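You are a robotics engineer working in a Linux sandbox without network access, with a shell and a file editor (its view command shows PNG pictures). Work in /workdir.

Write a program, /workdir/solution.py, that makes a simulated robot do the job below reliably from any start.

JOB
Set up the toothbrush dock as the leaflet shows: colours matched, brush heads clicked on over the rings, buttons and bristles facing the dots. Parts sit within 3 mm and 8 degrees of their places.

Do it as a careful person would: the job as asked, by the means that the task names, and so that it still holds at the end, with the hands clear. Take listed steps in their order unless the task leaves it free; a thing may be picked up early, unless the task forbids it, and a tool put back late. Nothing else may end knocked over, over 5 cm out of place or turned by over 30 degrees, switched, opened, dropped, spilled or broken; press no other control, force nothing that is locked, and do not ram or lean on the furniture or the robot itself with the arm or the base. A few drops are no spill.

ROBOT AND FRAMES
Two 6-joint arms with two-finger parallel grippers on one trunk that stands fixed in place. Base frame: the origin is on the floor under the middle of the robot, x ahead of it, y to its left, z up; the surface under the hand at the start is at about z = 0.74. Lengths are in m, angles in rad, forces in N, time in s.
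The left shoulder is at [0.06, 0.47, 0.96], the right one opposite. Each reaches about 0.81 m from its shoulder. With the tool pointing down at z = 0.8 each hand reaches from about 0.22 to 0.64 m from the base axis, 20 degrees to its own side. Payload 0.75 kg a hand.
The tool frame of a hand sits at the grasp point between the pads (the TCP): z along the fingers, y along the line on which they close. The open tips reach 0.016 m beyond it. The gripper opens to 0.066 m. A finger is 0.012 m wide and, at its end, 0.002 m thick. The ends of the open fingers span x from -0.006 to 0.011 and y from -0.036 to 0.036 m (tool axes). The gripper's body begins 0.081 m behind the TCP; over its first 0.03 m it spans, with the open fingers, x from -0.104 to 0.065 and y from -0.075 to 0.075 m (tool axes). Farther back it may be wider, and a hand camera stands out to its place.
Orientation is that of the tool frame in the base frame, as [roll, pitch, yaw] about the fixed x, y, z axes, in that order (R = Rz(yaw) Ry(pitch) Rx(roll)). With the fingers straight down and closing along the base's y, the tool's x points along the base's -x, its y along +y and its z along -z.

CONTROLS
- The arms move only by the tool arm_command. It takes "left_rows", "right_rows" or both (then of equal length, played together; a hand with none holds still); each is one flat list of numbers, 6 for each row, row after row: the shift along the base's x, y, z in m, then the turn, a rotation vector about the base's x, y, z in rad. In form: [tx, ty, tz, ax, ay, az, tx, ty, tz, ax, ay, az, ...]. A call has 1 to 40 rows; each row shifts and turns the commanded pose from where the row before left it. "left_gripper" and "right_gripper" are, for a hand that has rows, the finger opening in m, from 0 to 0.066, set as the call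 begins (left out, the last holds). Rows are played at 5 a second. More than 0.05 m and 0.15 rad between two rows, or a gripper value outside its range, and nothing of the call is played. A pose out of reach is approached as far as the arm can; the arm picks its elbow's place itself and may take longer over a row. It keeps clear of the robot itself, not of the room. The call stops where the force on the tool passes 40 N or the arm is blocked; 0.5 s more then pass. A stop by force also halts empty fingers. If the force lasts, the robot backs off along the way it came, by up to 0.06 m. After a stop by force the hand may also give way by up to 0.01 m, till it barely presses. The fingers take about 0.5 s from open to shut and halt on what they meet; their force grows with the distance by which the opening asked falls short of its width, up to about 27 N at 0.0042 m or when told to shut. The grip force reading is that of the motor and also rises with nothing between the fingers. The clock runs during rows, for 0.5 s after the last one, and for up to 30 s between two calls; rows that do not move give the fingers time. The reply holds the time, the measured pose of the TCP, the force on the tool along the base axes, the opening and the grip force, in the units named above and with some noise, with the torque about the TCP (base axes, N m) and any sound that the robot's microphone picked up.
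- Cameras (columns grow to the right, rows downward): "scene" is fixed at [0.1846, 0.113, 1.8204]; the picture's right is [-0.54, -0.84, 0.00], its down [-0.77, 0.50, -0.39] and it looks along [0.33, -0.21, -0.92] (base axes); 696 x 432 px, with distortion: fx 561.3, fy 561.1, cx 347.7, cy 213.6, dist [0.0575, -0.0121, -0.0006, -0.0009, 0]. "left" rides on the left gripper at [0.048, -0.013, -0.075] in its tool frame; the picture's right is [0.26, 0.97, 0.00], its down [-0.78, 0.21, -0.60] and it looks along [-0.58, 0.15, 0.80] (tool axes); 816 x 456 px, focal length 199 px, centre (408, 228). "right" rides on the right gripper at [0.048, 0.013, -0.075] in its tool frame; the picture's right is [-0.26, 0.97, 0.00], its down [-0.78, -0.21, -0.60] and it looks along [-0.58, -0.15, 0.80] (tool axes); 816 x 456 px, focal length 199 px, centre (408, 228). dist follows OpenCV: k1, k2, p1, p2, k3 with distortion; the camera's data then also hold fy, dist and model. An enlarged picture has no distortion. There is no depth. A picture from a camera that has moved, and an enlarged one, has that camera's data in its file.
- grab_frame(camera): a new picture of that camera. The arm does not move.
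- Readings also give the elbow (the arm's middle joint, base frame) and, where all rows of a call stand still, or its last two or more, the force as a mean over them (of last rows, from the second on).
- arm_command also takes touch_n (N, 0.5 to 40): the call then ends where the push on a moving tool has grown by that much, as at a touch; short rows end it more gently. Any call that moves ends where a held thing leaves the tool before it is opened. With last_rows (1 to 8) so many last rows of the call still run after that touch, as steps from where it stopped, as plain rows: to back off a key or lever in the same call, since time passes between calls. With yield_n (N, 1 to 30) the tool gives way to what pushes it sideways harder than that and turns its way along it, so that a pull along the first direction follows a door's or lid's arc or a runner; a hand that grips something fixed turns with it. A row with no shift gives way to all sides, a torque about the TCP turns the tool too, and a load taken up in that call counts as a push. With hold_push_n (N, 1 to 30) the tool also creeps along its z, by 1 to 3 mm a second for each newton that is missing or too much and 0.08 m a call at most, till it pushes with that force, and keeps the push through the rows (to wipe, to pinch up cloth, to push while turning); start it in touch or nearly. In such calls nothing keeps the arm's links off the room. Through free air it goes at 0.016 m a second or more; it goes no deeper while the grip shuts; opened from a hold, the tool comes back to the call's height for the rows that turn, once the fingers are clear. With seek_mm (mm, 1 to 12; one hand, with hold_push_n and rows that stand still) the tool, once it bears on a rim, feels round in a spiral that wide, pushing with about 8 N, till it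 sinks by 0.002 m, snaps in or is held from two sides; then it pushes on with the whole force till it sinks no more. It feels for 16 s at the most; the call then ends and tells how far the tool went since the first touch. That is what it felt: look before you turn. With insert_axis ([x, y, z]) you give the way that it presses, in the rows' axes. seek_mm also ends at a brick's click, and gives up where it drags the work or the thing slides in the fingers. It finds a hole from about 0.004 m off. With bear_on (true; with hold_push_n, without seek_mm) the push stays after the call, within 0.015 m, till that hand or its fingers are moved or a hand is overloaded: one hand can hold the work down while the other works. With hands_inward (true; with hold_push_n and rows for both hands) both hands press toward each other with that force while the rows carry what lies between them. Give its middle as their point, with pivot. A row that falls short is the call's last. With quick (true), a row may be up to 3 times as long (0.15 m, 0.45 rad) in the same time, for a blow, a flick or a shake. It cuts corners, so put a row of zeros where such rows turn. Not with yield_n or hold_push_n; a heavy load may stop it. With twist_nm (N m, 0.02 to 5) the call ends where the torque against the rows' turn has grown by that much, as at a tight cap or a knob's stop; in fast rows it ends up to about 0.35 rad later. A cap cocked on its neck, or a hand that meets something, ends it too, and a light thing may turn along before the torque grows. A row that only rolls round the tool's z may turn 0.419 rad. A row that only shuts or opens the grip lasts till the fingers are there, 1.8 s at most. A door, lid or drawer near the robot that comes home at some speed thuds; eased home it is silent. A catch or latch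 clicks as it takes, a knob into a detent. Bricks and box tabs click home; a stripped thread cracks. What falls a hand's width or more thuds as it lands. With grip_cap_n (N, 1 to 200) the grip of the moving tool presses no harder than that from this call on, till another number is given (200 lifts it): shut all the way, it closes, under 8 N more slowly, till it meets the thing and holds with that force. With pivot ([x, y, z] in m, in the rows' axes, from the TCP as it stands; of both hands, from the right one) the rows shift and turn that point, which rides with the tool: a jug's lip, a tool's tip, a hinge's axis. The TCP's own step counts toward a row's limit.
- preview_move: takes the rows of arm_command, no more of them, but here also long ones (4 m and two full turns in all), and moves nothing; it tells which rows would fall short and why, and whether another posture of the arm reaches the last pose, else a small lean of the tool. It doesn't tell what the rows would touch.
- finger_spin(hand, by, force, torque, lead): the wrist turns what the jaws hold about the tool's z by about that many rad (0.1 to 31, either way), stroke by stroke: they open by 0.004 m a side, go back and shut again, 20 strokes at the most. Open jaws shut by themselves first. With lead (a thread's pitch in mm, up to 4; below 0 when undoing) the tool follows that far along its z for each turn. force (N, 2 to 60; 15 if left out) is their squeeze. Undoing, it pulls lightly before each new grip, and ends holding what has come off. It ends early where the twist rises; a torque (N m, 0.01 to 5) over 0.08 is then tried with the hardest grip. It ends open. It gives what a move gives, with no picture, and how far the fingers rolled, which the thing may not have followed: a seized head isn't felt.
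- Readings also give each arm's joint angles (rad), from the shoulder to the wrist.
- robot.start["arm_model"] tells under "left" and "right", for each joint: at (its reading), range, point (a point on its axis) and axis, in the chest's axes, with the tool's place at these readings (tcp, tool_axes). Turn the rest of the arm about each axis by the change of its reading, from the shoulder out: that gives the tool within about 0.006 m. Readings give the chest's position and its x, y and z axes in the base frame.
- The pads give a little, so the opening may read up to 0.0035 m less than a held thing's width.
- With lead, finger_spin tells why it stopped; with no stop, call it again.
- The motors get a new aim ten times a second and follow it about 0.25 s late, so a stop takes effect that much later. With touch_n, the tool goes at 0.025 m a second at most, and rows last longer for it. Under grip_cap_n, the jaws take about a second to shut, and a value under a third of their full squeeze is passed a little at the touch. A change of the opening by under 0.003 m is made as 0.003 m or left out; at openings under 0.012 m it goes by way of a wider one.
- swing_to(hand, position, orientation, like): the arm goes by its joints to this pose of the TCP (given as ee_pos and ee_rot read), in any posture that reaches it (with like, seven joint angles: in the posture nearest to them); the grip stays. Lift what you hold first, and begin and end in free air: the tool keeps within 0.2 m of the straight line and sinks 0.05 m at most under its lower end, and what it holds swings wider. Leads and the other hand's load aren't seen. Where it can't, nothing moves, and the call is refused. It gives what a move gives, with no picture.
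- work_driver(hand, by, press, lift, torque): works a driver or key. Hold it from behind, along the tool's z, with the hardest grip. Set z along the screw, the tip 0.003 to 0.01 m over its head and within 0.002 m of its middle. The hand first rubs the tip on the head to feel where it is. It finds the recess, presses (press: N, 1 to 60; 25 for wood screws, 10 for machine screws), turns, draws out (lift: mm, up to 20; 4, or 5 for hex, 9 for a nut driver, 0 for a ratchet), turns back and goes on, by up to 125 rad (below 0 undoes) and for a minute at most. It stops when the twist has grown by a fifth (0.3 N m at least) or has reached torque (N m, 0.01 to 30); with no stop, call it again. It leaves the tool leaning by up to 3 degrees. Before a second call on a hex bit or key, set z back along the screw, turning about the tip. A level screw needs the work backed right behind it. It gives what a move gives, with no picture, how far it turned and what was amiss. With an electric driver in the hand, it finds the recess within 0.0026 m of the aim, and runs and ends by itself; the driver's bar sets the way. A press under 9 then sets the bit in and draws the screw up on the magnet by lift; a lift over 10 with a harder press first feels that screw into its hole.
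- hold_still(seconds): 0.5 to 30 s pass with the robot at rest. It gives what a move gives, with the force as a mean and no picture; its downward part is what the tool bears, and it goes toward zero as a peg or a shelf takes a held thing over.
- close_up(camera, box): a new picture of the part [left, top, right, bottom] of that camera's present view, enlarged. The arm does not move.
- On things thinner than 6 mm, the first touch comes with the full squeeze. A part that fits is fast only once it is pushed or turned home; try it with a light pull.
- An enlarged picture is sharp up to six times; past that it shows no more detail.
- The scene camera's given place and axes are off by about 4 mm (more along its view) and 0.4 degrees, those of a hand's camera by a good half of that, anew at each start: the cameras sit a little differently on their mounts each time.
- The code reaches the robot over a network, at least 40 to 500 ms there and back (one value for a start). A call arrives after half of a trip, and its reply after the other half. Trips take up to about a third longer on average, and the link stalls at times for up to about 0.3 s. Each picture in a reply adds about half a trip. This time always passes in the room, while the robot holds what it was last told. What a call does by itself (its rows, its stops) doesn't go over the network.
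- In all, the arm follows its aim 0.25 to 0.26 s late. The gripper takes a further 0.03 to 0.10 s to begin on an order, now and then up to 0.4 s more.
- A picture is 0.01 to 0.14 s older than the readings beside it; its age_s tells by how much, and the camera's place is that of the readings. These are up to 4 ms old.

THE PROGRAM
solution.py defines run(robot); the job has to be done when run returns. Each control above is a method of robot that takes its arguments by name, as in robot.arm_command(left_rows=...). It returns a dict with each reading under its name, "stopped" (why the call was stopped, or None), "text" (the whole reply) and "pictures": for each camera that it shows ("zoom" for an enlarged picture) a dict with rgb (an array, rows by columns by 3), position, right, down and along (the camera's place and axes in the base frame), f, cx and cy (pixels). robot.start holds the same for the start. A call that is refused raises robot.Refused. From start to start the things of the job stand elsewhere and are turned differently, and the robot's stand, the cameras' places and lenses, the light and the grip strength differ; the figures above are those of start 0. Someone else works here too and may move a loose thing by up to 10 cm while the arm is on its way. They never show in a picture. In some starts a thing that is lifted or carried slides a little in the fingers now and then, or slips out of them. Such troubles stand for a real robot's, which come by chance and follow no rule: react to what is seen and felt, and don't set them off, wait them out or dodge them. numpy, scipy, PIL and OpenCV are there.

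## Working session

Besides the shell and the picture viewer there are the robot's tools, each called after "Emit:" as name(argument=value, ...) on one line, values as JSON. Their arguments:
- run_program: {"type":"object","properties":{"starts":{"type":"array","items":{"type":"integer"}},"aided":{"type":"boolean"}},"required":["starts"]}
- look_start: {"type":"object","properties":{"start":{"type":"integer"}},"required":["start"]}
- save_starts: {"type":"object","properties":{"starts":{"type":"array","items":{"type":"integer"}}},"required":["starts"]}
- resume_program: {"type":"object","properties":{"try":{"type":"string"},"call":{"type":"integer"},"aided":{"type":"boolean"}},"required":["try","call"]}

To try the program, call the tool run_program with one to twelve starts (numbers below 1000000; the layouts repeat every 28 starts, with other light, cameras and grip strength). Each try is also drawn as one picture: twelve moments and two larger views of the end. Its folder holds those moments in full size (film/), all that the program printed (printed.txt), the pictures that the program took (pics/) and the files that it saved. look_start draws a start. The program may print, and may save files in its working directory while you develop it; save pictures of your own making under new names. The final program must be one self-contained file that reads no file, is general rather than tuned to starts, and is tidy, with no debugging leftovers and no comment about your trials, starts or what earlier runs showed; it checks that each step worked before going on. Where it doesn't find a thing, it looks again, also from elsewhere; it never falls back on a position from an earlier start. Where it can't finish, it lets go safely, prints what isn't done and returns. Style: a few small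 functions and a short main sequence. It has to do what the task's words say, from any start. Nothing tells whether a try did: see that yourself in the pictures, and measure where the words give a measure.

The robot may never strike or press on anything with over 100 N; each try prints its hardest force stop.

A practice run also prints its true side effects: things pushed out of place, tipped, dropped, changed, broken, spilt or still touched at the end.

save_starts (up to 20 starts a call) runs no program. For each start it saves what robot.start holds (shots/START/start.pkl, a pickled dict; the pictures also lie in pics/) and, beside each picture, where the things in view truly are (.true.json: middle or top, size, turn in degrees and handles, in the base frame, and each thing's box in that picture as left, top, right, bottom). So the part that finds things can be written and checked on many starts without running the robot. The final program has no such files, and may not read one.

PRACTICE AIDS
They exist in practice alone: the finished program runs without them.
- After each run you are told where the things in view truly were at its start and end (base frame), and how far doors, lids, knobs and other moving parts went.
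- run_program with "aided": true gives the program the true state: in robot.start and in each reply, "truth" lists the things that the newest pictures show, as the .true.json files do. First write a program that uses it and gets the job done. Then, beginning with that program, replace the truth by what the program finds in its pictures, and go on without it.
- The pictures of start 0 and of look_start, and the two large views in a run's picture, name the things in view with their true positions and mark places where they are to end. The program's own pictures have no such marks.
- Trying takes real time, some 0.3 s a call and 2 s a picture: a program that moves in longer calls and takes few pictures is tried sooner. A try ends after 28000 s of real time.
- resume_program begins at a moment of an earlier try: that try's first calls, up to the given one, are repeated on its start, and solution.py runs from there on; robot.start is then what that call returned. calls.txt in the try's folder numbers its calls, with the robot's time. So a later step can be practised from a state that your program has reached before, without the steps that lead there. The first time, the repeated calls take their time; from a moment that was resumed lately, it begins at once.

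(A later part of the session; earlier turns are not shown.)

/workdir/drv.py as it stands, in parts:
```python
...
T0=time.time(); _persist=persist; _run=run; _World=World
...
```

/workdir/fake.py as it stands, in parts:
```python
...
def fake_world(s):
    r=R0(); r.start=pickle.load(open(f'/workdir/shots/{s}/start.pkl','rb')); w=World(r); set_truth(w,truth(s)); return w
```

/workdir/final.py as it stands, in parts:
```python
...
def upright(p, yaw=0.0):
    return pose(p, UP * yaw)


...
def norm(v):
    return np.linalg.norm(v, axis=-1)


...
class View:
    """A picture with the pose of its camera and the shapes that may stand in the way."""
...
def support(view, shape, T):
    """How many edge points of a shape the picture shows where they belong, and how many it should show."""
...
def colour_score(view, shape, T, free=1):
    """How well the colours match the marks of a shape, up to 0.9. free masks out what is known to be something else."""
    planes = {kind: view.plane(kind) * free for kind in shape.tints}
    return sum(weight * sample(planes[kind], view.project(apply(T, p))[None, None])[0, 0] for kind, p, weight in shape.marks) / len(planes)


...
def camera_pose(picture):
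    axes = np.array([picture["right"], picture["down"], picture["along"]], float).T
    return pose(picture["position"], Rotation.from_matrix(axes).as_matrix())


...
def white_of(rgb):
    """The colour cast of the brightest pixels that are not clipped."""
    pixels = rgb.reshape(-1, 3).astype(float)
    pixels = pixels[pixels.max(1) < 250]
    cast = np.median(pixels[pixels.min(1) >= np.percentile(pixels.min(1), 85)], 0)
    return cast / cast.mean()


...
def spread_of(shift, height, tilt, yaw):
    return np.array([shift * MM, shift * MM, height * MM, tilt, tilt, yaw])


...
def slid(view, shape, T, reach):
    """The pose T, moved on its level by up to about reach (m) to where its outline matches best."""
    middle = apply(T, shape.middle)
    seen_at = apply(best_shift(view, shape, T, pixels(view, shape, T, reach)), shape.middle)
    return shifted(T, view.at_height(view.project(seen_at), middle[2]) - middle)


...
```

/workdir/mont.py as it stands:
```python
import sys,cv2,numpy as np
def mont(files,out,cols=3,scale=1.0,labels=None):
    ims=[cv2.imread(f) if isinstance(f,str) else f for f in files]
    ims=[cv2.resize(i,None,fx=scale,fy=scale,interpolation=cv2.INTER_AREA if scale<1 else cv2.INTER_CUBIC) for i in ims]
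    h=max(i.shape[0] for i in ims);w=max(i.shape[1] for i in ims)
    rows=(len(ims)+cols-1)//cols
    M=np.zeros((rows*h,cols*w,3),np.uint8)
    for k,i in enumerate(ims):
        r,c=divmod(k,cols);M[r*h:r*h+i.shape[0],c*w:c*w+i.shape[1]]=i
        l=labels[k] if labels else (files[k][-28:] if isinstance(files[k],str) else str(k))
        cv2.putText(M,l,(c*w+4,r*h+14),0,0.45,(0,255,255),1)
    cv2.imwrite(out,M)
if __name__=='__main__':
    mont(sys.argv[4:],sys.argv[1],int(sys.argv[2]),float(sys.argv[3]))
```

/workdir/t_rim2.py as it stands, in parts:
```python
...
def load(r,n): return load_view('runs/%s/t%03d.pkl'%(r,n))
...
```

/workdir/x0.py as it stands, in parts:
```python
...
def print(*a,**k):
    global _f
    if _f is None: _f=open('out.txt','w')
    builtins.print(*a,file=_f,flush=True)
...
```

```bash
cd /workdir && cat src/g_plan.py src/k_dock.py; cat drv.py off.py; grep -n "calib miss\|dock OK\|dock no\|mount" runs/049_start152/out.txt | tail -42 | cut -c1-150
```

```text
# ---------------------------------------------------------------- planning

LEANS = np.array([-20, 0, 15, 30, 40, 50, 62, 75, 90]) * DEG
TURNS = np.arange(24) * 15 * DEG
BACK_OFF, LIFT, HOVER = 0.045, 0.03, 0.008
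NO_WAY, DETOUR = 1e3, 9


def downward(azimuth, lean):
    """Orientation of a tool that points down, leaning toward an azimuth, its camera on the lower side."""
    return about(2, azimuth) @ about(1, -np.asarray(lean)) @ np.diag([-1.0, 1, -1])


class Grasps:
    """The ways to hold a part: tool poses in its frame (kinds x turns about its axis), with widths and costs.

    If the part is being held, the last kind is that hold, which cannot be taken anew."""

    def __init__(self, part):
        kinds = []
        for height, width, depth, turns, cost in part.grips:
            pad = np.array([3.5, 0, 15.5 - depth]) * MM
            for lean in LEANS:
                R = downward(0, lean)
                tips = (np.array([[-1.9, 0, 15.5], [8.1, 0, 15.5]]) * MM - pad) @ R[2]
                allowed = np.isin(np.arange(0, 360, 15), turns)
                kinds.append((pose(max(height * MM, 0.9 * MM - tips.min()) * UP - R @ pad, R), width * MM,
                              np.where(allowed, cost + 1.5 * (lean < 10 * DEG), NO_WAY)))
        if isinstance(part.carrier, Arm):
            kinds.append((inv(part.place), part.carrier.width + 1.5 * MM, np.full(len(TURNS), NO_WAY)))
        first, self.widths, self.costs = map(np.array, zip(*kinds))
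        self.poses = np.array([pose(turn=UP * turn) for turn in TURNS]) @ first[:, None]
        for k in range(len(part.grips) * len(LEANS)):
            behind_pads = np.array([ball for ball in hand_balls(self.widths[k]) if ball[2] < -5 * MM])
            gaps = part.shape.distance(np.array([apply(G, behind_pads[:, :3]) for G in self.poses[k]])) - behind_pads[:, 3]
            self.costs[k] += NO_WAY * (gaps.min(1) < 0)


def wrists(tools):
    return tools[..., :3, 3] - HAND * tools[..., :3, 2]


def strain(arm, tools):
    """A cost that grows, at last steeply, as the arm nears the end of its reach, of a joint's range, or a straight wrist."""
    q, slack = backward(arm.shoulder, tools), 0.601 - norm(wrists(tools) - arm.shoulder)
    spare = (np.minimum(q - JOINT_LOW, JOINT_HIGH - q) - np.abs(arm.offset))[..., [0, 1, 3, 4, 5]].min(-1)
    cost = sum((np.maximum(short, 0) / scale) ** 2 for short, scale in
               ((0.026 - slack, 0.012), (0.009 - slack, 0.003), (0.42 - spare, 0.25), (0.13 - spare, 0.035)))
    return np.where((slack < 0) | (spare < 0.02), NO_WAY, cost + 0.3 * q[..., 3] ** 2)


def spheres(arm, tools, balls):
    """Middles and radii of the balls that ride on these tool poses, with those of the forearm."""
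    P = np.einsum("...ij,nj->...ni", tools[..., :3, :3], balls[:, :3]) + tools[..., None, :3, 3]
    q = backward(arm.shoulder, tools)
    along = (about(2, q[..., 0]) @ about(1, q[..., 1] + q[..., 2] - np.pi / 2))[..., None, :, 0]
    forearm = wrists(tools)[..., None, :] - along * np.array([0.05, 0.1, 0.16, 0.22])[:, None]
    return np.concatenate([P, forearm], -2), np.r_[balls[:, 3], [0.04] * 4]


def clearance(P, radii, obstacles, enough=0.03):
    """The least gap between spheres and (shape, pose) obstacles."""
    least = np.full(P.shape[:-1], enough)
    for shape, T in obstacles:
        B = np.array(shape.blocks)
        low, high = np.c_[B[:, :2] - B[:, 2:4], B[:, 5]].min(0), np.c_[B[:, :2] + B[:, 2:4], B[:, 6]].max(0)
        local = apply(inv(T), P)
        near = (np.abs(local - (low + high) / 2) - (high - low) / 2).max(-1) < enough + radii
        least[near] = np.minimum(least[near], shape.distance(local[near]) - np.broadcast_to(radii, near.shape)[near])
    return least.min(-1)


def blindness(arm, tools, point, obstacles):
    """A cost for things that stand between the camera and a point."""
    eyes = (tools @ arm.mount)[..., None, :3, 3]
    sight_line = eyes + (point - eyes) * np.linspace(0.1, 0.85, 12)[:, None]
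    return np.clip((6 * MM - clearance(sight_line, np.zeros(12), obstacles)) / (1.5 * MM), 0, 12)


def mistrust(tools, failed):
    """A cost for tool poses like those that have failed before."""
    alike = [(np.linalg.norm((tools - T)[..., :3, :3], axis=(-2, -1)) < 0.6) & (norm((tools - T)[..., :2, 3]) < 0.025) for T in failed]
    return 4 * sum(alike) ** 2


def rate(world, arm, part, grasps, T, lift, quick=False):
    """For each grasp of a part at pose T: the cost of taking or leaving it there, and the best opening."""
    G = grasps.poses
    tools = T @ G
    cost = np.max([strain(arm, x) for x in (tools, pose(UP * lift) @ tools, tools @ pose(-UP * BACK_OFF))], 0)
    cost += np.where(np.abs(tools[..., 2, 1]) > 0.72, NO_WAY, (tools[..., 2, 1] / 0.2) ** 2) + mistrust(tools, part.failed)
    foot = np.einsum("...ji,...j->...i", G[..., :3, :3], -G[..., :3, 3]) - arm.mount[:3, 3]
    cost += (np.maximum(np.arctan2(foot[..., 0], foot[..., 2]) / DEG - 3, 0) / 5) ** 2
    cost += ((np.arccos(np.clip(-tools[..., 2, 2], -1, 1)) - 25 * DEG) / (30 * DEG)) ** 2
    opening = np.zeros(cost.shape)
    others = world.obstacles(skip=part)
    for width in () if quick else set(grasps.widths):
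        ok = (cost < NO_WAY) & (grasps.widths == width)[:, None]
        if not ok.any():
            continue
        way_in = np.array([tools[ok] @ pose(-UP * d) for d in np.linspace(0, BACK_OFF, 5)])
        way_up = np.array([pose(UP * d) @ tools[ok] for d in np.linspace(0, lift, 3)])
        held = clearance(*spheres(arm, way_up, hand_balls(width)), others).min(0)
        openings = np.minimum(width + np.array([20, 13, 8]) * MM, OPEN)
        gaps = []
        for wide in openings:
            P, radii = spheres(arm, way_in, hand_balls(wide))
            gaps.append(np.minimum(clearance(P, radii, others + [(part.shape, T)]).min(0), held))
        room = np.max(gaps, 0)
        low = (P[0, ..., 2] - radii).min(-1) < min(apply(T, part.shape.points())[:, 2].min(), TABLE + DOCK_FLOOR) - 0.5 * MM
        cost[ok] += NO_WAY * (low | (room < -1.5 * MM)) + (np.maximum(9 * MM - room, 0) / (3.5 * MM)) ** 2
        cost[ok] += np.maximum(1.5 * MM - room, 0) / (0.05 * MM)
        cost[ok] += (world.unseen(P, radii).max(0) / 0.012) ** 2 + blindness(arm, tools[ok], T[:3, 3] + UP * max(lift - HOVER, 0.008), others)
        opening[ok] = openings[np.argmax(gaps, 0)]
    return cost, opening


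def push_cost(arm, tools):
    """Where a part is pressed on, the wrist should bear little of that, the elbow be well bent, and the camera look from the side."""
    q = backward(arm.shoulder, tools)
    forearm = (about(2, q[..., 0]) @ about(1, q[..., 1] + q[..., 2] - np.pi / 2))[..., 0]
    torque = np.cross(tools[..., :3, 2], UP)
    stretched = np.maximum(norm(wrists(tools) - arm.shoulder) - 0.55, 0)
    return ((torque * forearm).sum(-1) / 0.5) ** 2 + (norm(torque) / 0.6) ** 2 + (stretched / 0.025) ** 2 + 4 * (tools[..., 2, 0] > -0.1)


def joined(take, leave):
    """The summed costs of all grasps, for each turn that the part makes between the two (turn x kind x turn)."""
    steps = np.arange(len(TURNS))
    return take + np.moveaxis(leave[..., (steps[:, None] + steps) % len(TURNS)], -2, 0)


class Move:
    """The cheapest of some carries by one arm, to a seat or to a spot on the way."""

    def __init__(self, arm, part, seat, grasps, costs, take, leave):
        turn, kind, at = np.unravel_index(costs.argmin(), costs.shape)
        self.cost, self.arm, self.part, self.seat = costs.min(), arm, part, seat
        self.grasp, self.width, self.turn = grasps.poses[kind, at], grasps.widths[kind], pose(turn=UP * TURNS[turn])
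        self.take_opening, self.leave_opening = take[kind, at], leave[kind, (at + turn) % len(TURNS)]

    @property
    def goal(self):
        return self.seat.T @ self.turn


def carries(world, seat, part):
    """Yields the best carries straight to the seat, then a list of those to free spots from which it can be reached."""
    grasps = Grasps(part)
    takes, leaves, held = {}, {}, isinstance(part.carrier, Arm)
    for arm in world.arms:
        if held:
            cost = np.full(grasps.costs.shape, NO_WAY)
            cost[-1, 0] *= arm is not part.carrier
            takes[arm] = cost, cost
        else:
            cost, opening = rate(world, arm, part, grasps, part.T, LIFT)
            takes[arm] = cost + grasps.costs, opening
        cost, opening = rate(world, arm, part, grasps, shifted(seat.T, UP * 4 * MM), seat.depth + HOVER)
        leaves[arm] = cost + (part.kind == "head") * push_cost(arm, seat.T @ grasps.poses), opening
    yield [Move(arm, part, seat, grasps, joined(takes[arm][0], leaves[arm][0])[:1 if part.keyed else None], takes[arm][1], leaves[arm][1])
           for arm in world.arms]

    def by_way_of(spot, quick):
        rests = {arm: rate(world, arm, part, grasps, spot.T, HOVER, quick) for arm in world.arms}
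        onward = np.min([joined(leaves[arm][0] + grasps.costs, rests[arm][0]).min((1, 2)) for arm in world.arms], 0)
        onward = DETOUR * (1 + part.detours) + (onward[:, None, None] if part.keyed else onward.min())
        return min((Move(arm, part, spot, grasps, joined(takes[arm][0], rests[arm][0]) + onward, takes[arm][1], rests[arm][1])
                    for arm in world.arms), key=lambda move: move.cost)

    spots = sorted(world.free_spots(part), key=lambda spot: by_way_of(spot, True).cost)
    yield [by_way_of(spot, False) for spot in spots[:15:3]]


def on_shaft(world, part):
    """Whether this is a head that sits on a shaft, so that lifting it would take the handle along."""
    shafts = [seat.T for seat in world.seats if part.kind == "head" and part in seat.parts and seat.base.carrier]
    steps = [gap(T, part.T) for T in shafts if T is not None]
    return any(norm(step[:2]) < 6 * MM and step[2] < 13 * MM for step in steps)


def plan(world, seat, parts):
    """The best carry of one of these parts toward a seat."""
    offers = [carries(world, seat, part) for part in parts]
    moves = [move for offer in offers for move in next(offer)]
    if min(move.cost for move in moves) > DETOUR + 3 and not on_shaft(world, parts[0]):
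        moves += [move for offer in offers for move in next(offer)]
    return min(moves, key=lambda move: move.cost)


def askew(world, move):
    """Turns the grasp about the vertical for a lying part that cannot be reached as it should; closing fingers swing it round."""
    part, grasps = move.part, Grasps(move.part)
    for arm in world.arms:
        for skew in np.add.outer((0, 180), np.arange(-36, 37, 12)).ravel() * DEG:
            pads = part.T @ grasps.poses @ pose(PADS)
            pads[..., :3, :3] = about(2, skew) @ pads[..., :3, :3]
            tools = pads @ pose(-PADS)
            costs = grasps.costs + (np.sin(skew) / 0.3) ** 2 - 3 * np.cos(skew) + (tools[..., 2, 1] / 0.1) ** 2
            costs += strain(arm, tools) + strain(arm, shifted(tools, UP * LIFT)) + mistrust(tools, part.failed) + 3
            costs[costs < NO_WAY] += NO_WAY * (room(world, arm, tools[costs < NO_WAY], hand_balls(OPEN)) < -0.5 * MM)
            if costs.min() < min(move.cost, NO_WAY):
                kind, at = np.unravel_index(costs.argmin(), costs.shape)
                move.cost, move.arm, move.width, move.take_opening = costs.min(), arm, grasps.widths[kind], OPEN
                move.grasp = inv(part.T) @ tools[kind, at]


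# ---------------------------------------------------------------- bringing the dock within reach

def end_cost(world, T):
    """What it would cost to fill the far one of the end seats, with the dock at T and the brushes on it."""
    brushes, now = Thing("brushes", brushes_shape()), world.dock.T
    brushes.put(T)
    world.stands.append(brushes)
    world.dock.put(T)
    seat = max(world.steps[-1], key=lambda seat: seat.T[0, 3])
    part = seat.parts[0]
    cost = min(rate(world, arm, part, Grasps(part), shifted(seat.T, UP * 4 * MM), seat.depth + HOVER)[0].min() for arm in world.arms)
    world.dock.put(now)
    world.stands.pop()
    return cost


def nearer_places(world):
    """Yields costs and poses for the dock, a little way from where it first stood, to which it can slide freely."""
    outline, now = np.array([(x, y, 8) for x in range(-140, 141, 14) for y in (-36, 36)]) * MM, world.dock.T

    def free(T):
        return clearance(apply(T, outline), np.full(len(outline), 8 * MM), world.obstacles(skip=world.dock), 0.01)

    for angle in np.arange(90, 271, 30) * DEG:
        for turn in (-15, 0, 15):
            step = gap(now, moved(world.home, np.r_[0.035 * about(2, angle)[:, 0], UP * turn * DEG]))
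            way = [moved(now, step * share) for share in (0.3, 0.55, 0.8, 1)]
            if min(free(T) for T in way) > free(now) - MM:
                yield np.mean([min(end_cost(world, T), 60) for T in way[2:]]), way[-1]


def drags(world):
    """Yields the ways to drag the dock by one of its middle sockets: cost, arm, socket, grasp, and the hand's last pose."""
    places = list(nearer_places(world))
    for x in sorted(SOCKETS.values(), key=abs)[:3]:
        socket = Part("socket", stand_shape(17, 15, 11, 19), (), [(13, 39, 8, (0, 15, 30, 150, 165, 180, 195, 210, 330, 345), 0)])
        socket.put(world.dock.T @ pose((x * MM, 6 * MM, DOCK_FLOOR)), world.dock)
        grasps = Grasps(socket)
        for arm in world.arms:
            take = rate(world, arm, socket, grasps, socket.T, 0)[0] + grasps.costs + abs(x) / 10
            for cost, T in places:
                costs = take + strain(arm, T @ socket.place @ grasps.poses)
                grasp = grasps.poses.reshape(-1, 4, 4)[costs.argmin()]
                yield cost + 0.2 * costs.min(), arm, socket, grasp, T @ socket.place @ grasp


def pull(arm, goal):
    """Moves the tool to a pose against whatever holds it back."""
    bias = 0
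    for q in arm.line(arm.T, goal, 0.007):
        arm.send([arm.aim_for(q - arm.offset, bias)])
        bias += 0.4 * (q - arm.q)
        print("  pull", gap(goal, arm.T) * 1e3, arm.reply[arm.side + "_wrist_force"], arm.width)


def bring_near(world):
    """Draws the empty dock a little way over the table if its far seat would be hard to reach. Returns whether it can stay."""
    dock, now = world.dock, end_cost(world, world.dock.T)
    if now < 7:
        return True
    cost, arm, socket, grasp, goal = min(drags(world), key=lambda drag: drag[0], default=[NO_WAY] * 5)
    if cost > min(now - 3, 55):
        return True
    print(">> drag", now, cost, arm.side, socket.place[:3, 3] * 1e3, gap(socket.T @ grasp, goal) * 1e3, "lean %.0f" % (np.arccos(-grasp[2, 2]) / DEG))
    park(world, world.other(arm))
    travel(world, arm, socket.T @ grasp @ pose(-UP * BACK_OFF), 0.05)
    check_base(world, arm, dock, socket.T)
    for _ in range(2):
        arm.glide(socket.T @ grasp, 0.008)
    arm.grip(0)
    with suppress(Retry):
        if abs(arm.width - 0.032) < 6 * MM:
            pull(arm, goal)
    world.lost[dock] = arm.T @ inv(socket.place @ grasp)
    let_go(arm, 0.05)
exec(open('/workdir/xa.py').read()); load_src(globals()); exec(open('/workdir/xb.py').read())
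RESUME=None
LEFT=[99]
T0=time.time(); _persist=persist; _run=run; _World=World
def persist(w,action,*d):
    if RESUME and action in (calibrate,survey) or d and d[0].part is not None or action is bring_near and any(s.part for s in w.seats): return
    if d:
        LEFT[0]-=1
        if LEFT[0]<0: raise Failure('enough')
    if w.home is None: w.home=w.dock.T
    _persist(w,action,*d); checkpoint(w,'%s %.0f'%(d[0].name if d else action.__name__,time.time()-T0))
def run(robot):
    import traceback
    global World
    w=restore(robot,*RESUME) if RESUME else _World(Counted(robot))
    World=lambda r:w
    try: _run(robot); print('== END')
    except Exception: print('!! CRASH',traceback.format_exc())
import sys
exec(open('/workdir/xa.py').read().replace("from x0 import print,tool_R","")); load_src(globals()); exec(open('/workdir/xb.py').read())
track=_track
def note(*a): pass
169:calib miss 1.1288856760572488
170:  t115 c300 dock OK 715/810/560 col 0.82 z1.9 at [547.5 -95.8 739.8] yaw 50 tilt 0 lead 620 TRUE [ 6.5 -2.1  0.7] dyaw -0.7 tilt 0
171:calib miss 1.1793223439622003
172:  t116 c304 dock no 13/199/560 col 0.17 z2.1 at [ 348.9 -192.5  736.5] yaw 66 tilt 2 lead -173 TRUE [205.2  95.2   4. ] dyaw -16.9 tilt 0
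173:  t117 c305 dock no 30/426/560 col 0.16 z2.6 at [ 362.9 -180.5  770.7] yaw 136 tilt 10 lead -366 TRUE [189.5  85.7 -29.9] dyaw -86.9 tilt 0
174:  t118 c308 dock no 35/535/560 col 0.25 z2.0 at [614.  203.8 748. ] yaw 156 tilt 4 lead -465 TRUE [ -60.4 -303.    -7.5] dyaw -107.3 tilt 0
175:  t119 c309 dock no 39/591/560 col 0.29 z2.4 at [564.1 184.5 752.9] yaw 111 tilt 5 lead -513 TRUE [  -8.4 -282.9  -12.3] dyaw -62.1 tilt 0
176:  t120 c312 dock no 49/540/560 col 0.21 z2.5 at [641.  235.8 748.7] yaw 58 tilt 4 lead -442 TRUE [ -87.3 -335.1   -8.2] dyaw -8.6 tilt 0
177:  t121 c313 dock no 44/683/560 col 0.32 z2.0 at [682.9 209.2 739.4] yaw 163 tilt 6 lead -595 TRUE [-127.3 -308.5    1.3] dyaw -114.3 tilt 0
178:  t122 c316 dock no 12/225/560 col 0.14 z3.5 at [732.7 258.6 726.1] yaw 55 tilt 1 lead -201 TRUE [-178.4 -356.9   14.4] dyaw -5.8 tilt 0
179:  t123 c317 dock no 24/698/560 col 0.14 z2.2 at [659.2 127.3 741.2] yaw -115 tilt 9 lead -650 TRUE [-107.4 -222.7   -0.4] dyaw 164.4 tilt 0
180:  t124 c320 dock no 51/575/560 col 0.39 z2.3 at [575.  195.5 740.5] yaw 107 tilt 1 lead -473 TRUE [ -20.6 -293.5    0. ] dyaw -57.8 tilt 0
181:  t125 c321 dock no 47/657/560 col 0.26 z2.4 at [608.1 196.  752.9] yaw 139 tilt 7 lead -563 TRUE [ -55.1 -291.7  -12.3] dyaw -89.7 tilt 0
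182:  t126 c324 dock no 34/664/560 col 0.23 z2.1 at [573.4 164.7 733.6] yaw 169 tilt 4 lead -596 TRUE [ -19.4 -261.4    6.9] dyaw -119.9 tilt 0
183:  t127 c325 dock no 25/581/560 col -0.13 z2.2 at [537.9 130.3 739.9] yaw 141 tilt 5 lead -531 TRUE [  18.  -227.9    0.7] dyaw -91.8 tilt 0
184:mount left 0.9849624060150376 [ 0.   0.   0.   0.1 -0.2  0.3]
185:mount right 0.9850746268656716 [-0.   0.   0.   0.1  0.1  0.1]
186:  t128 c331 dock OK 728/796/560 col 0.87 z2.0 at [548.1 -95.7 739.9] yaw 50 tilt 0 lead 660 TRUE [ 5.9 -2.3  0.6] dyaw -0.7 tilt 0
187:calib miss 0.2298145853457667
188:  t129 c334 dock OK 754/808/560 col 0.70 z1.9 at [547.2 -97.4 740. ] yaw 49 tilt 0 lead 700 TRUE [ 6.7 -0.6  0.5] dyaw -0.1 tilt 0
189:calib miss 0.5431788171054258
190:  t130 c337 dock OK 814/890/560 col 0.90 z2.3 at [546.9 -97.1 739.7] yaw 50 tilt 0 lead 738 TRUE [ 7.1 -0.9  0.8] dyaw -0.7 tilt 0
191:calib miss 0.7886695208978695
192:  t131 c340 dock OK 855/928/560 col 0.90 z2.2 at [549.5 -96.3 739.8] yaw 50 tilt 0 lead 782 TRUE [ 4.6 -1.8  0.7] dyaw -0.6 tilt 0
193:calib miss 1.030451392649578
194:  t132 c343 dock OK 824/930/560 col 0.88 z2.2 at [548.4 -94.8 739.9] yaw 50 tilt 0 lead 718 TRUE [ 5.6 -3.2  0.6] dyaw -0.7 tilt 0
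195:calib miss 0.9914026027126879
196:  t133 c346 dock OK 706/807/560 col 0.81 z1.9 at [547.7 -95.5 740. ] yaw 50 tilt 0 lead 605 TRUE [ 6.3 -2.5  0.5] dyaw -0.6 tilt 0
197:calib miss 1.0365341403436847
198:  t134 c350 dock no 38/888/560 col -0.09 z2.3 at [644.5 154.7 730.3] yaw -129 tilt 4 lead -812 TRUE [ -89.6 -251.7   10.3] dyaw 177.7 tilt 0
199:  t135 c351 dock no 30/462/560 col 0.15 z2.6 at [ 358.7 -212.   744.5] yaw 138 tilt 4 lead -402 TRUE [194.4 115.3  -3.9] dyaw -88.7 tilt 0
200:  t136 c354 dock no 43/590/560 col 0.28 z2.0 at [603.7 200.  754.5] yaw 155 tilt 3 lead -504 TRUE [ -50.8 -297.6  -14. ] dyaw -106.0 tilt 0
201:  t137 c355 dock no 41/609/560 col 0.24 z2.3 at [578.7 201.3 745.8] yaw 107 tilt 3 lead -527 TRUE [ -24.5 -298.3   -5.2] dyaw -57.8 tilt 0
202:  t138 c358 dock no 56/495/560 col 0.21 z2.6 at [634.4 233.2 749.1] yaw 56 tilt 4 lead -383 TRUE [ -81.4 -332.2   -8.5] dyaw -7.4 tilt 0
203:  t139 c359 dock no 45/632/560 col 0.19 z2.1 at [674.4 200.2 746.5] yaw 163 tilt 13 lead -542 TRUE [-118.5 -302.4   -5.5] dyaw -113.8 tilt 0
204:  t140 c362 dock no 8/124/560 col 0.15 z3.5 at [719.2 245.1 747.9] yaw 42 tilt 3 lead -108 TRUE [-164.4 -342.7   -7.4] dyaw 7.1 tilt 0
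205:  t141 c363 dock OK 838/884/560 col 0.39 z3.1 at [ 559.4 -107.2  748.5] yaw 50 tilt 2 lead 792 TRUE [-4.6  8.8 -7.9] dyaw -0.6 tilt 0
206:calib miss 1.0504526300807242
207:  t142 c366 dock no 40/509/560 col 0.25 z2.5 at [565.8 200.4 743.8] yaw 134 tilt 7 lead -429 TRUE [ -14.2 -297.8   -3.1] dyaw -85.3 tilt 0
208:  t143 c367 dock no 51/605/560 col 0.36 z2.5 at [567.3 169.2 755.6] yaw 152 tilt 7 lead -503 TRUE [ -14.6 -264.9  -14.9] dyaw -102.6 tilt 0
209:  t144 c370 dock no 21/556/560 col 0.27 z2.1 at [550.2 172.1 741.7] yaw 169 tilt 2 lead -514 TRUE [   3.  -270.4   -1.2] dyaw -120.1 tilt 0
210:  t145 c371 dock no 34/491/560 col 0.16 z2.3 at [527.5 158.8 728.2] yaw 150 tilt 3 lead -423 TRUE [  25.6 -257.2   12.3] dyaw -101.1 tilt 0
```

```bash
cd /workdir && ls runs/049_start152 | head -20; ls runs/049_start152/pics | head -40; cat xb.py | head -120; cat src/d_view.py
```

```text
calls.txt
ck1029.pkl
ck1097.pkl
ck1135.pkl
ck1196.pkl
ck371.pkl
ck417.pkl
ck488.pkl
ck558.pkl
ck642.pkl
ck710.pkl
ck747.pkl
ck786.pkl
ck824.pkl
ck861.pkl
ck904.pkl
ck985.pkl
film
film.png
fl.pkl
000_left.json
000_left.png
000_right.json
000_right.png
000_scene.json
000_scene.png
001_zoom.json
001_zoom.png
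002_zoom.json
002_zoom.png
006_right.json
006_right.png
007_zoom.json
007_zoom.png
010_right.json
010_right.png
011_zoom.json
011_zoom.png
013_right.json
013_right.png
014_zoom.json
014_zoom.png
017_right.json
017_right.png
018_zoom.json
018_zoom.png
021_right.json
021_right.png
022_zoom.json
022_zoom.png
024_right.json
024_right.png
025_zoom.json
025_zoom.png
028_right.json
028_right.png
029_zoom.json
029_zoom.png
034_left.json
034_left.png
# experiment helpers
exec(open('/workdir/fake.py').read())
np.set_printoptions(precision=1,suppress=True,linewidth=170)
N=[0]; NOTES=[]; TRUTH=[]
class Counted:
    def __init__(s,robot,n=0): s._r,s.n=robot,n; s.start=robot.start; s.Refused=robot.Refused; s.truth={}; s.pics=0
    def __getattr__(s,k):
        f=getattr(s._r,k)
        def g(**a):
            s.n+=1; r=f(**a); s.last=r; TRUTH[:]=r.get('truth') or TRUTH
            for p in r.get('pictures',{}).values(): p['call']=s.n
            return r
        return g
_vi=View.__init__
def vi(self,picture,*a,**k):
    _vi(self,picture,*a,**k); self.picture=picture; self.white=a[1] if len(a)>1 else (1,1,1)
View.__init__=vi
def keep(view,thing,T,tag):
    N[0]+=1; im=draw(view,[(thing.shape,T)]); cv2.putText(im,tag,(5,448),0,.6,(0,255,255),2); cv2.imwrite('t%03d.jpg'%N[0],im,[1,80])
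    pic=dict(view.picture); pic['rgb']=cv2.imencode('.jpg',pic['rgb'],[1,97])[1]
    pickle.dump((pic,view.T,view.white,[(getattr(s,'tag','x'),B) for s,B in view.blockers],thing.name,T,thing.T),open('t%03d.pkl'%N[0],'wb'))
    mid=apply(T,thing.shape.middle); tr=min([t for t in TRUTH if thing.kind in t['name']],key=lambda t:norm(t['centre']-mid),default=None)
    print('  t%03d c%d'%(N[0],pic.get('call',0)),tag,'' if tr is None else 'TRUE %s dyaw %.1f tilt %s'%((tr['centre']-mid)*1e3,wrap(tr['yaw']*DEG-yaw_of(T))/DEG,tr.get('tilt')))
def note(view,thing,T,seen,due,whole,good,lead):
    keep(view,thing,T,'%s %s %d/%d/%d col %.2f z%.1f at %s yaw %.0f tilt %.0f lead %.0f'%(thing.name,['no','maybe','OK'][good],seen,due,whole,colour_score(view,thing.shape,T),view.f[0]/199.3,T[:3,3]*1e3,yaw_of(T)/DEG,tilt_of(T)/DEG,lead))
_track=track
def track(view,thing,*a,**k):
    T,share=_track(view,thing,*a,**k)
    keep(view,thing,T,'%s %.2f %s z%.1f'%(thing.name,share,gap(thing.T,T)*1e3,view.f[0]/199.3))
    return T,share
_ti=Thing.__init__
def ti(self,name,shape,*a):
    _ti(self,name,shape,*a); shape.tag=name
Thing.__init__=ti
_hs=handle_shape
def handle_shape(c,ringed=False):
    s=_hs(c,ringed); s.tag=c+' handle'+'+'*ringed; return s
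_fs=finger_shape
def finger_shape(o):
    s=_fs(o); s.tag=o; return s
def load_view(f):
    pic,T,white,bl,name,Tf,T0=pickle.load(open(f,'rb')); pic['rgb']=cv2.imdecode(pic['rgb'],1)
    w=load_view.__dict__.setdefault('w',None) or fake_world(0); load_view.w=w
    th={t.name:t for t in [w.dock]+w.trays+w.parts}
    for c in SOCKETS: th[c+' handle+']=Thing(c+' handle+',_hs(c,True))
    if name+'+' in [t for t,B in bl]: name+='+'
    return View(pic,T,white,[(th[t].shape if isinstance(t,str) else finger_shape(t),B) for t,B in bl if not isinstance(t,str) or t in th]),th[name],Tf,T0
def sound(arm): return [l for l in arm.reply['text'].split('\n') if not l.startswith(('left','right','time','chest','head pan','stops so far')) or 'out of reach' in l]
def checkpoint(w,tag=''):
    r=w.robot; objs=[w.dock]+w.trays+w.parts+w.arms; idx=lambda o:None if o is None else objs.index(o)
    st={'things':[(t.place,idx(t.carrier),getattr(t,'facing',0)) for t in objs[:-2]],'white':[w.white[a] for a in w.arms],'stands':[(t.name,t.place) for t in w.stands],
      'seats':[idx(s.part) for st in w.steps for s in st],'surveying':w.surveying,
      'arms':[{k:(v if k!='load' else idx(v)) for k,v in a.__dict__.items() if k not in('robot',)} for a in w.arms]}
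    for a in st['arms']: a['reply']={k:v for k,v in a['reply'].items() if k!='pictures'}; a['lens']={'f':a['lens']['f'],'rgb':np.zeros(a['lens']['rgb'].shape,bool)[:,:,:0]}
    pickle.dump(st,open('ck%03d.pkl'%r.n,'wb')); print('== checkpoint',r.n,tag)
def restore(robot,run,n):
    import glob as G
    st=pickle.load(open(G.glob(f'/workdir/runs/{run}*/ck{n:03d}.pkl')[0],'rb')); w=fake_world(27); w.robot=Counted(robot,n) if robot else None
    objs=[w.dock]+w.trays+w.parts+w.arms; ob=lambda i:None if i is None else objs[i]
    for t,(T,c,f) in zip(objs,st['things']): t.place,t.carrier,t.facing=T,ob(c),f
    for s,i in zip([s for x in w.steps for s in x],st['seats']): s.part=ob(i)
    w.white=dict(zip(w.arms,st['white'])); w.surveying=st['surveying']; w.stands=[]
    for name,T in st['stands']: t=Thing(name,stand_shape(*STANDS[name.split()[0]])); t.put(T); w.stands.append(t)
    for x in w.steps[1]:
        if x.part: x.fill(x.part,x.T)
    for a,d in zip(w.arms,st['arms']):
        a.__dict__.update(d); a.robot=w.robot; a.load=ob(d['load'])
    return w
LOG=[]
_send=Arm.send
def send(self,aims,*a,**k):
    try: _send(self,aims,*a,**k)
    finally:
        r=self.reply; LOG.append((self.side,self.joints(aims[-1]),self.read.copy(),np.r_[r[self.side+'_wrist_force'],r[self.side+'_wrist_torque']],self.shoulder,self.offset.copy(),len(aims))); pickle.dump(LOG,open('log.pkl','wb'))
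        if sound(self) or r['stopped']: print('  !! c%d'%self.robot.n,self.side,sound(self),r['stopped'])
Arm.send=send
FL=[]
_follow=Arm.follow
def follow(self,path,*a,**k):
    b,s0=self.read.copy(),self.slack.copy()
    _follow(self,path,*a,**k)
    FL.append((self.side,b,np.array(path)-self.offset,s0,self.read.copy(),self.slack.copy(),k.get('touching',False))); pickle.dump(FL,open('fl.pkl','wb'))
Arm.follow=follow
def which_start(robot):
    return int(os.path.basename(os.getcwd()).split('start')[-1]) if 'start' in os.getcwd() else None
DROP=[]
_follow2=Arm.follow
def follow2(self,path,*a,**k):
    if self.load and self.load.kind in DROP and len(path)>9:
        DROP.remove(self.load.kind); _follow2(self,path[:int(len(path)*.5)],*a,**k)
        print('!! TEST DROP',self.load.name,self.load.T[:3,3]*1e3); self.grip(.066); self.grip(0); raise Retry('the held thing left the tool')
    _follow2(self,path,*a,**k)
Arm.follow=follow2


# ---------------------------------------------------------------- pictures

FAINT = 0.05


def tint(rgb):
    """Colour without its brightness: red against green, and blue against both."""
    r, g, b = np.moveaxis(np.log(np.asarray(rgb, np.float32) + 12), -1, 0)
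    return np.stack([(r - g) * 0.707, (b - (r + g) / 2) * 0.816], -1)


def sample(image, uv):
    """Values of an image at an array (rows x columns x 2) of pixel places."""
    uv = uv.astype(np.float32)
    return cv2.remap(image, uv[..., 0], uv[..., 1], cv2.INTER_LINEAR, borderMode=cv2.BORDER_REPLICATE)


class View:
    """A picture with the pose of its camera and the shapes that may stand in the way."""

    def __init__(self, picture, T, white=(1, 1, 1), blockers=()):
        self.rgb = picture["rgb"].astype(np.float32) / np.float32(white)
        self.f = np.array([picture["f"], picture.get("fy", picture["f"])])
        self.centre = np.array([picture["cx"], picture["cy"]]) - 0.5
        if "dist" in picture:
            K = np.array([[self.f[0], 0, self.centre[0]], [0, self.f[1], self.centre[1]], [0, 0, 1]])
            self.rgb = cv2.undistort(self.rgb, K, np.array(picture["dist"], float))
        self.size = np.array(self.rgb.shape[1::-1])
        self.T, self.blockers = T, list(blockers)
        self.soft = cv2.GaussianBlur(self.rgb, (0, 0), 0.8)
        self.tint, self.planes = tint(self.soft), {}

    @property
    def eye(self):
        return self.T[:3, 3]

    def project(self, P):
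        q = apply(inv(self.T), P)
        return q[..., :2] / np.maximum(q[..., 2:], 1e-3) * self.f + self.centre

    def ray(self, uv):
        q = (np.asarray(uv, float) - self.centre) / self.f
        return unit(np.concatenate([q, np.ones(q.shape[:-1] + (1,))], -1)) @ self.T[:3, :3].T

    def at_height(self, uv, z):
        d = self.ray(uv)
        return self.eye + d * ((z - self.eye[2]) / np.minimum(d[..., 2:], -1e-3))

    def shows(self, P, border=3, skip=None):
        uv = self.project(P)
        seen = ((uv > border) & (uv < self.size - 1 - border)).all(-1)
        for shape, T in self.blockers:
            if shape is not skip:
                seen &= ~shape.hides(apply(inv(T), self.eye), apply(inv(T), P), 0.8 * MM)
        return seen

    def plane(self, kind):
        """An image that is high where the picture looks like this kind."""
        if kind not in self.planes:
            if kind == "any":
                value = np.log(self.soft + 12)
            elif kind in ("light", "dark"):
                value = np.log(self.soft.mean(2) + 12) * (-1.5 if kind == "dark" else 1.5)
            elif kind == "shade":
                level = np.log(self.soft.mean(2) + 12)
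                value = np.clip((np.percentile(level[:len(level) // 2], 60) - level) / 0.5, 0, 0.9)
            else:
                hue = unit(TINTS[kind])
                along, across = self.tint @ hue, np.abs(self.tint @ [-hue[1], hue[0]])
                value = np.clip((along - 1.6 * across) / norm(TINTS[kind]), 0, 0.9)
            self.planes[kind] = value.astype(np.float32)
        return self.planes[kind]

    def outline(self, shape, T):
        """The edges of a shape at pose T that this picture should show, with pixels and normals."""
        kinds, P, along, out = shape.edges(apply(inv(T), self.eye))
        W = apply(T, P)
        uv = self.project(W)
        tangent = unit(self.project(apply(T, P + 0.1 * MM * along)) - uv)
        normal = tangent @ np.array([[0, 1], [-1, 0]])
        normal *= np.sign((normal * (self.project(apply(T, P + 0.1 * MM * out)) - uv)).sum(1))[:, None]
        keep = self.shows(W, skip=shape)
        return kinds[keep], P[keep], uv[keep], normal[keep]

    def contrast(self, kinds, uv, normal, width):
        """How well each place (edges x trials x 2) looks like its edge."""
        score = np.zeros(uv.shape[:2], np.float32)
        for kind in set(kinds):
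            rows = kinds == kind
            off = normal[rows, None] * width
            step, change = (sample(self.plane(k), uv[rows] - off) - sample(self.plane(k), uv[rows] + off) for k in (kind, "any"))
            score[rows] = norm(change) if kind == "any" else step + (kind in TINTS) * np.clip(step, 0, 0.05) * 8 * norm(change)
        return score

    def seek_edges(self, kinds, uv, normal, reach):
        """For each edge point, how far along its normal the picture has that edge, and whether it does."""
        s = np.arange(-reach - 4, reach + 4.1, 0.5)
        places = uv[:, None] + normal[:, None] * s[:, None]
        score = self.contrast(kinds, places, normal, 1.5)
        rows = np.arange(len(uv))
        best = (np.minimum(score, 0.5 + 0.1 * score) * np.exp(-0.5 * (s / reach) ** 2) * (np.abs(s) <= reach)).argmax(1)
        best = np.clip(best, 8, len(s) - 9)
        side = normal[:, None, ::-1] * [1, -1]
        profile = sum(sample(self.rgb, places + k * side) for k in (-1, 0, 1))
        colour = unit(profile[rows, best + 5] - profile[rows, best - 5])
        slope = gaussian_filter1d((profile * colour[:, None]).sum(2), 1.8, axis=1, order=1)
        near = best[:, None] + np.arange(-5, 6)
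        peak = near[rows, slope[rows[:, None], near].argmax(1)]
        a, b, c = (slope[rows, peak + k] for k in (-1, 0, 1))
        sub = np.clip(0.5 * (a - c) / np.minimum(a - 2 * b + c, -1e-6), -1, 1)
        return s[peak] + 0.5 * sub, (score[rows, best] > FAINT) & (np.abs(peak - best) < 5)


def best_shift(view, shape, T, reach):
    """The pose T, moved across the view by up to reach pixels to where its outline matches best."""
    kinds, P, uv, normal = view.outline(shape, T)
    if len(P) < 8:
        return T
    every = slice(None, None, 1 + len(P) // 160)
    step = max(1.5, reach / 24)
    grid = np.stack(np.meshgrid(*[np.arange(-reach, reach + 0.1, step)] * 2), -1).reshape(-1, 2)
    middle = apply(T, P.mean(0))
    nearness = norm(middle - view.eye) / norm(apply(T, P[every]) - view.eye)
    score = view.contrast(kinds[every], uv[every, None] + grid * nearness[:, None, None], normal[every], max(2.0, step))
    weight = np.array([1.0 if k in TINTS else 0.4 for k in kinds[every]])
    score = weight @ np.clip(score, -0.1, 0.5) / weight.sum() * (1 - 0.15 * (norm(grid) / reach) ** 2)
    ray = view.ray(view.project(middle) + grid[score.argmax()])
    return shifted(T, view.eye + ray * norm(middle - view.eye) - middle)


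def fit(view, shape, T, spread, reach, prior=None):
    """Refine the pose T of a shape on its edges in a view.

    spread is how far (m, rad; base axes) it may differ from prior."""
    prior = T if prior is None else prior
    stiff = 1 / np.asarray(spread, float)
    for r in reach:
        kinds, P, uv, normal = view.outline(shape, T)
        if len(P) < 8:
            break
        miss, ok = view.seek_edges(kinds, uv, normal, r)
        slopes = [((view.project(apply(moved(T, d), P)) - uv) * normal).sum(1) for d in np.eye(6) * 1e-5]
        J, miss = np.array(slopes).T[ok] / 1e-5, miss[ok]
        step = np.zeros(6)
        for scale in np.geomspace(r, max(0.4, r / 5), 6):
            w = 0.5 / (1 + ((miss - J @ step) / scale) ** 2) ** 2
            step = np.linalg.solve((J.T * w) @ J + np.diag(stiff ** 2), (J.T * w) @ miss + stiff ** 2 * gap(T, prior))
        T = moved(T, step)
    return T


def support(view, shape, T):
    """How many edge points of a shape the picture shows where they belong, and how many it should show."""
    kinds, _, uv, normal = view.outline(shape, T)
    if len(uv) == 0:
        return np.zeros(2, int)
    miss, ok = view.seek_edges(kinds, uv, normal, 2)
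    return np.array([(ok & (np.abs(miss) < 1)).sum(), len(uv)])


def share(view, shape, T):
    seen, due = support(view, shape, T)
    return seen / max(due, 16)


def colour_score(view, shape, T, free=1):
    """How well the colours match the marks of a shape, up to 0.9. free masks out what is known to be something else."""
    planes = {kind: view.plane(kind) * free for kind in shape.tints}
    return sum(weight * sample(planes[kind], view.project(apply(T, p))[None, None])[0, 0] for kind, p, weight in shape.marks) / len(planes)


def proposals(view, shape, stances, free, count, allowed):
    """The scores and allowed poses on the table, near the camera, at which the colours of a wide view suit a shape best."""
    cell, levels = 3 * MM, {}
    xs, ys = (view.eye[i] + np.arange(-130, 131) * cell for i in (0, 1))
    grid = np.stack(np.meshgrid(xs, ys, 0, indexing="ij"), -1)[:, :, 0]

    def level(kind, z):
        if (kind, z) not in levels:
            levels[kind, z] = sample(view.plane(kind) * free, view.project(grid + UP * (TABLE + (z + 1) * cell)))
        return levels[kind, z]

    scores = np.zeros((len(stances),) + grid.shape[:2], np.float32)
    for score, stance in zip(scores, stances):
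        for kind, p, weight in shape.marks:
            x, y, z = np.rint(apply(stance, p) / cell).astype(int)
            score += weight * np.roll(level(kind, z), (-x, -y), (0, 1))
    best = scores.max(0) / len(shape.tints)
    best[(norm(grid[..., :2] - view.eye[:2]) > 0.33) | ~allowed(grid)] = 0
    for _ in range(count):
        i, j = np.unravel_index(best.argmax(), best.shape)
        yield best[i, j], shifted(stances[scores[:, i, j].argmax()], grid[i, j] + UP * TABLE)
        best[norm(grid - grid[i, j]) < 0.03] = 0
```

```bash
cd /workdir && ls runs/049_start152/pics | grep -v json | sed -n 18,40p | tr '\n' ' '; P=runs/049_start152/pics; python3 mont.py v/a.png 2 0.8 $(ls $P/*_left.png | sed -n 2,7p)
```

```text
028_right.png 029_zoom.png 034_left.png 035_zoom.png 036_zoom.png 038_left.png 039_zoom.png 040_zoom.png 043_left.png 044_zoom.png 045_zoom.png 047_left.png 048_zoom.png 049_zoom.png 052_left.png 053_zoom.png 054_zoom.png 056_left.png 057_zoom.png 058_zoom.png 059_zoom.png 060_zoom.png 066_right.png 
```

View /workdir/v/a.png

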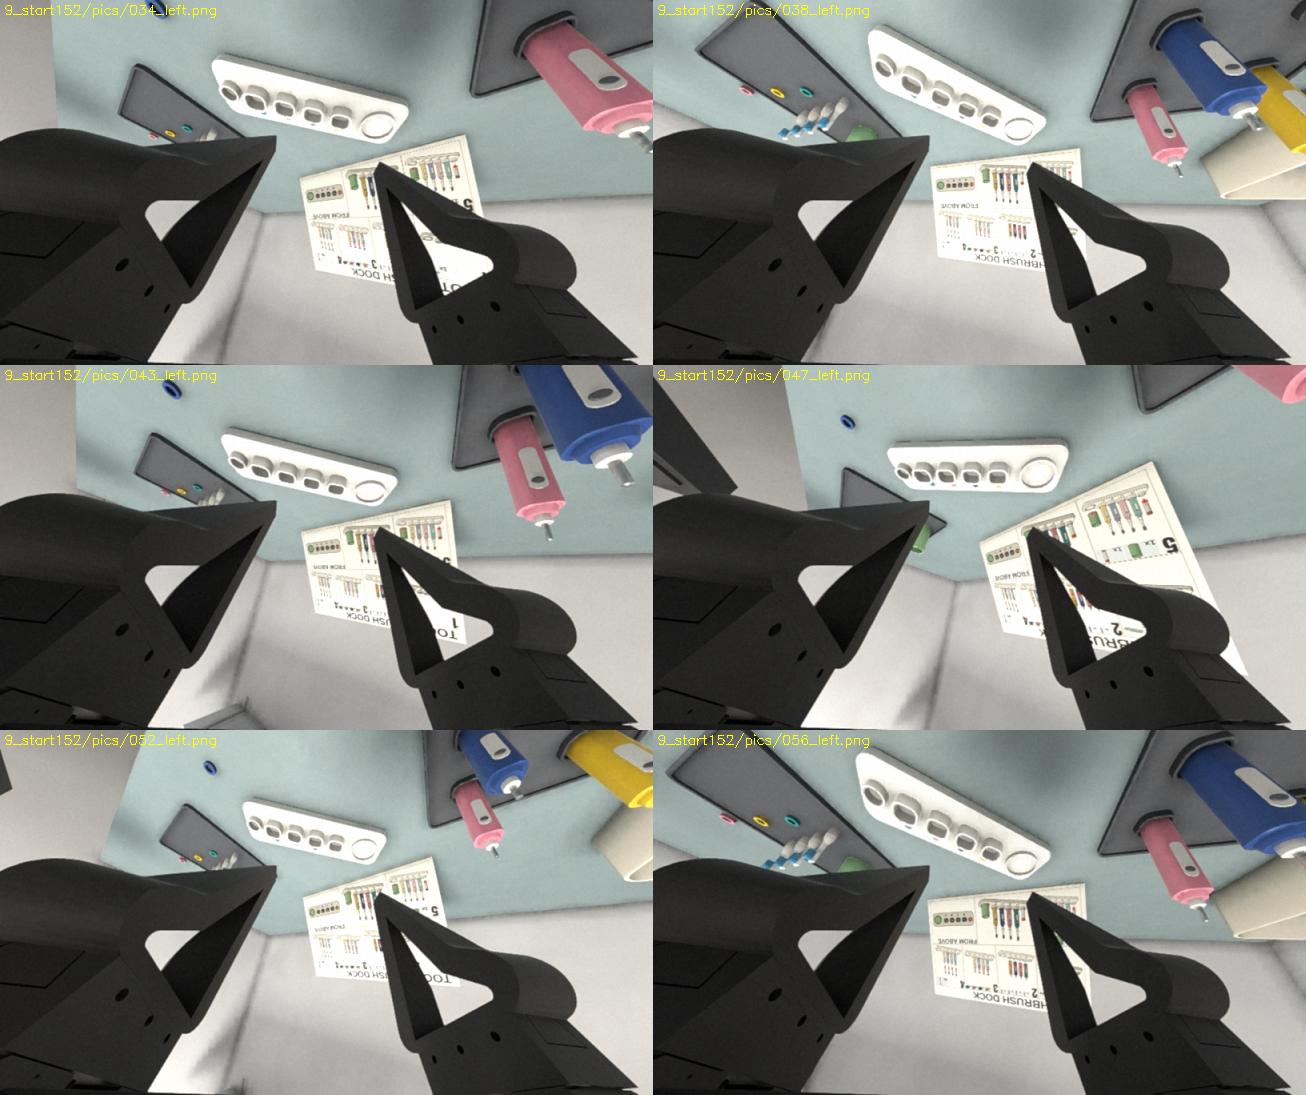

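```bash
cd /workdir && cat > t_far.py <<'E'
exec(open('off.py').read())
import json
w=fake_world(12); d=w.dock; T0=upright((.548,-.0955,.74),49.5*DEG)
for n in (34,38,43,47,52,56):
    f='runs/049_start152/pics/%03d_left'%n
    p=json.load(open(f+'.json')); p['rgb']=cv2.imread(f+'.png')[...,::-1]
    p={**p,**p.get('camera',{})} if isinstance(p.get('camera'),dict) else p
    v=View(p,camera_pose(p),white_of(p['rgb']))
    print(n,'dist %.2f'%norm((v.eye-T0[:3,3])[:2]),end=' ')
    for reach in (0.03,0.05):
        T=slid(v,d.shape,T0,reach); T2=fit(v,d.shape,T,spread_of(20,20,.08,.1),(18,)+COARSE)
        print(gap(T0,T)[:3]*1e3,support(v,d.shape,T2),'%.2f'%colour_score(v,d.shape,T2),end=' | ')
    print()
E
python3 t_far.py; sed -n '/^def dock_shape/,/^def /p' src/c_parts.py
```

```text
34 dist 0.18 [ 16.8 -17.    0. ] [651 873] 0.03 | [ 15.7 -17.1   0. ] [650 873] 0.03 | 
38 dist 0.19 [ 15.3 -19.1   0. ] [606 885] 0.05 | [ 15.8 -20.9   0. ] [606 885] 0.05 | 
43 dist 0.23 [ 18.7 -24.1   0. ] [525 834] -0.00 | [ 19.7 -26.2   0. ] [524 834] -0.00 | 
47 dist 0.19 [ 16.9 -16.8   0. ] [685 885] 0.17 | [ 17.9 -16.9   0. ] [685 885] 0.17 | 
52 dist 0.24 [ 18.2 -20.7   0. ] [540 883] 0.04 | [ 18.3 -20.7   0. ] [539 883] 0.04 | 
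56 dist 0.18 [ 14.1 -17.8   0. ] [685 879] 0.08 | [ 15.2 -19.2   0. ] [685 879] 0.08 | 
def dock_shape():
    s = Shape()
    s.rim("light", (19.1, 148, 44, 20.4), end=1, step=4)
    s.rim("light", (4.3, 148, 44, 20.4), end=-1, step=4)
    s.body(None, [(4, 148, 44, 20.4), (19, 148, 44, 20.4), (21.5, 145, 41, 18)])
    for colour, x in SOCKETS.items():
        s.rim(colour, (22, 6), (x, -26), step=1.2)
        s.mark(colour, circle(2, 22, 3, (x, -26)), circle(14, 22, 4, (x, -26)))
        s.rim("dark", (40.8, 13.5, 11.5, 8.1), (x, 6))
        s.rim("light", (41.4, 17.1, 15.1, 11.6), (x, 6))
        s.body(None, [(22, 17.1, 15.1, 11.6), (41, 17.1, 15.1, 11.6)], (x, 6))
    for at, top, inner, outer in (((-126, 6), 35.7, 10.4, 13.8), ((110, 0), 29.5, 25.5, 28.9)):
        s.rim("dark", (top - 0.7, inner), at)
        s.rim("light", (top, outer), at)
        s.body(None, [(22, outer), (top - 0.5, outer)], at)
    return s


def handle_shape(colour, ringed=False):
```

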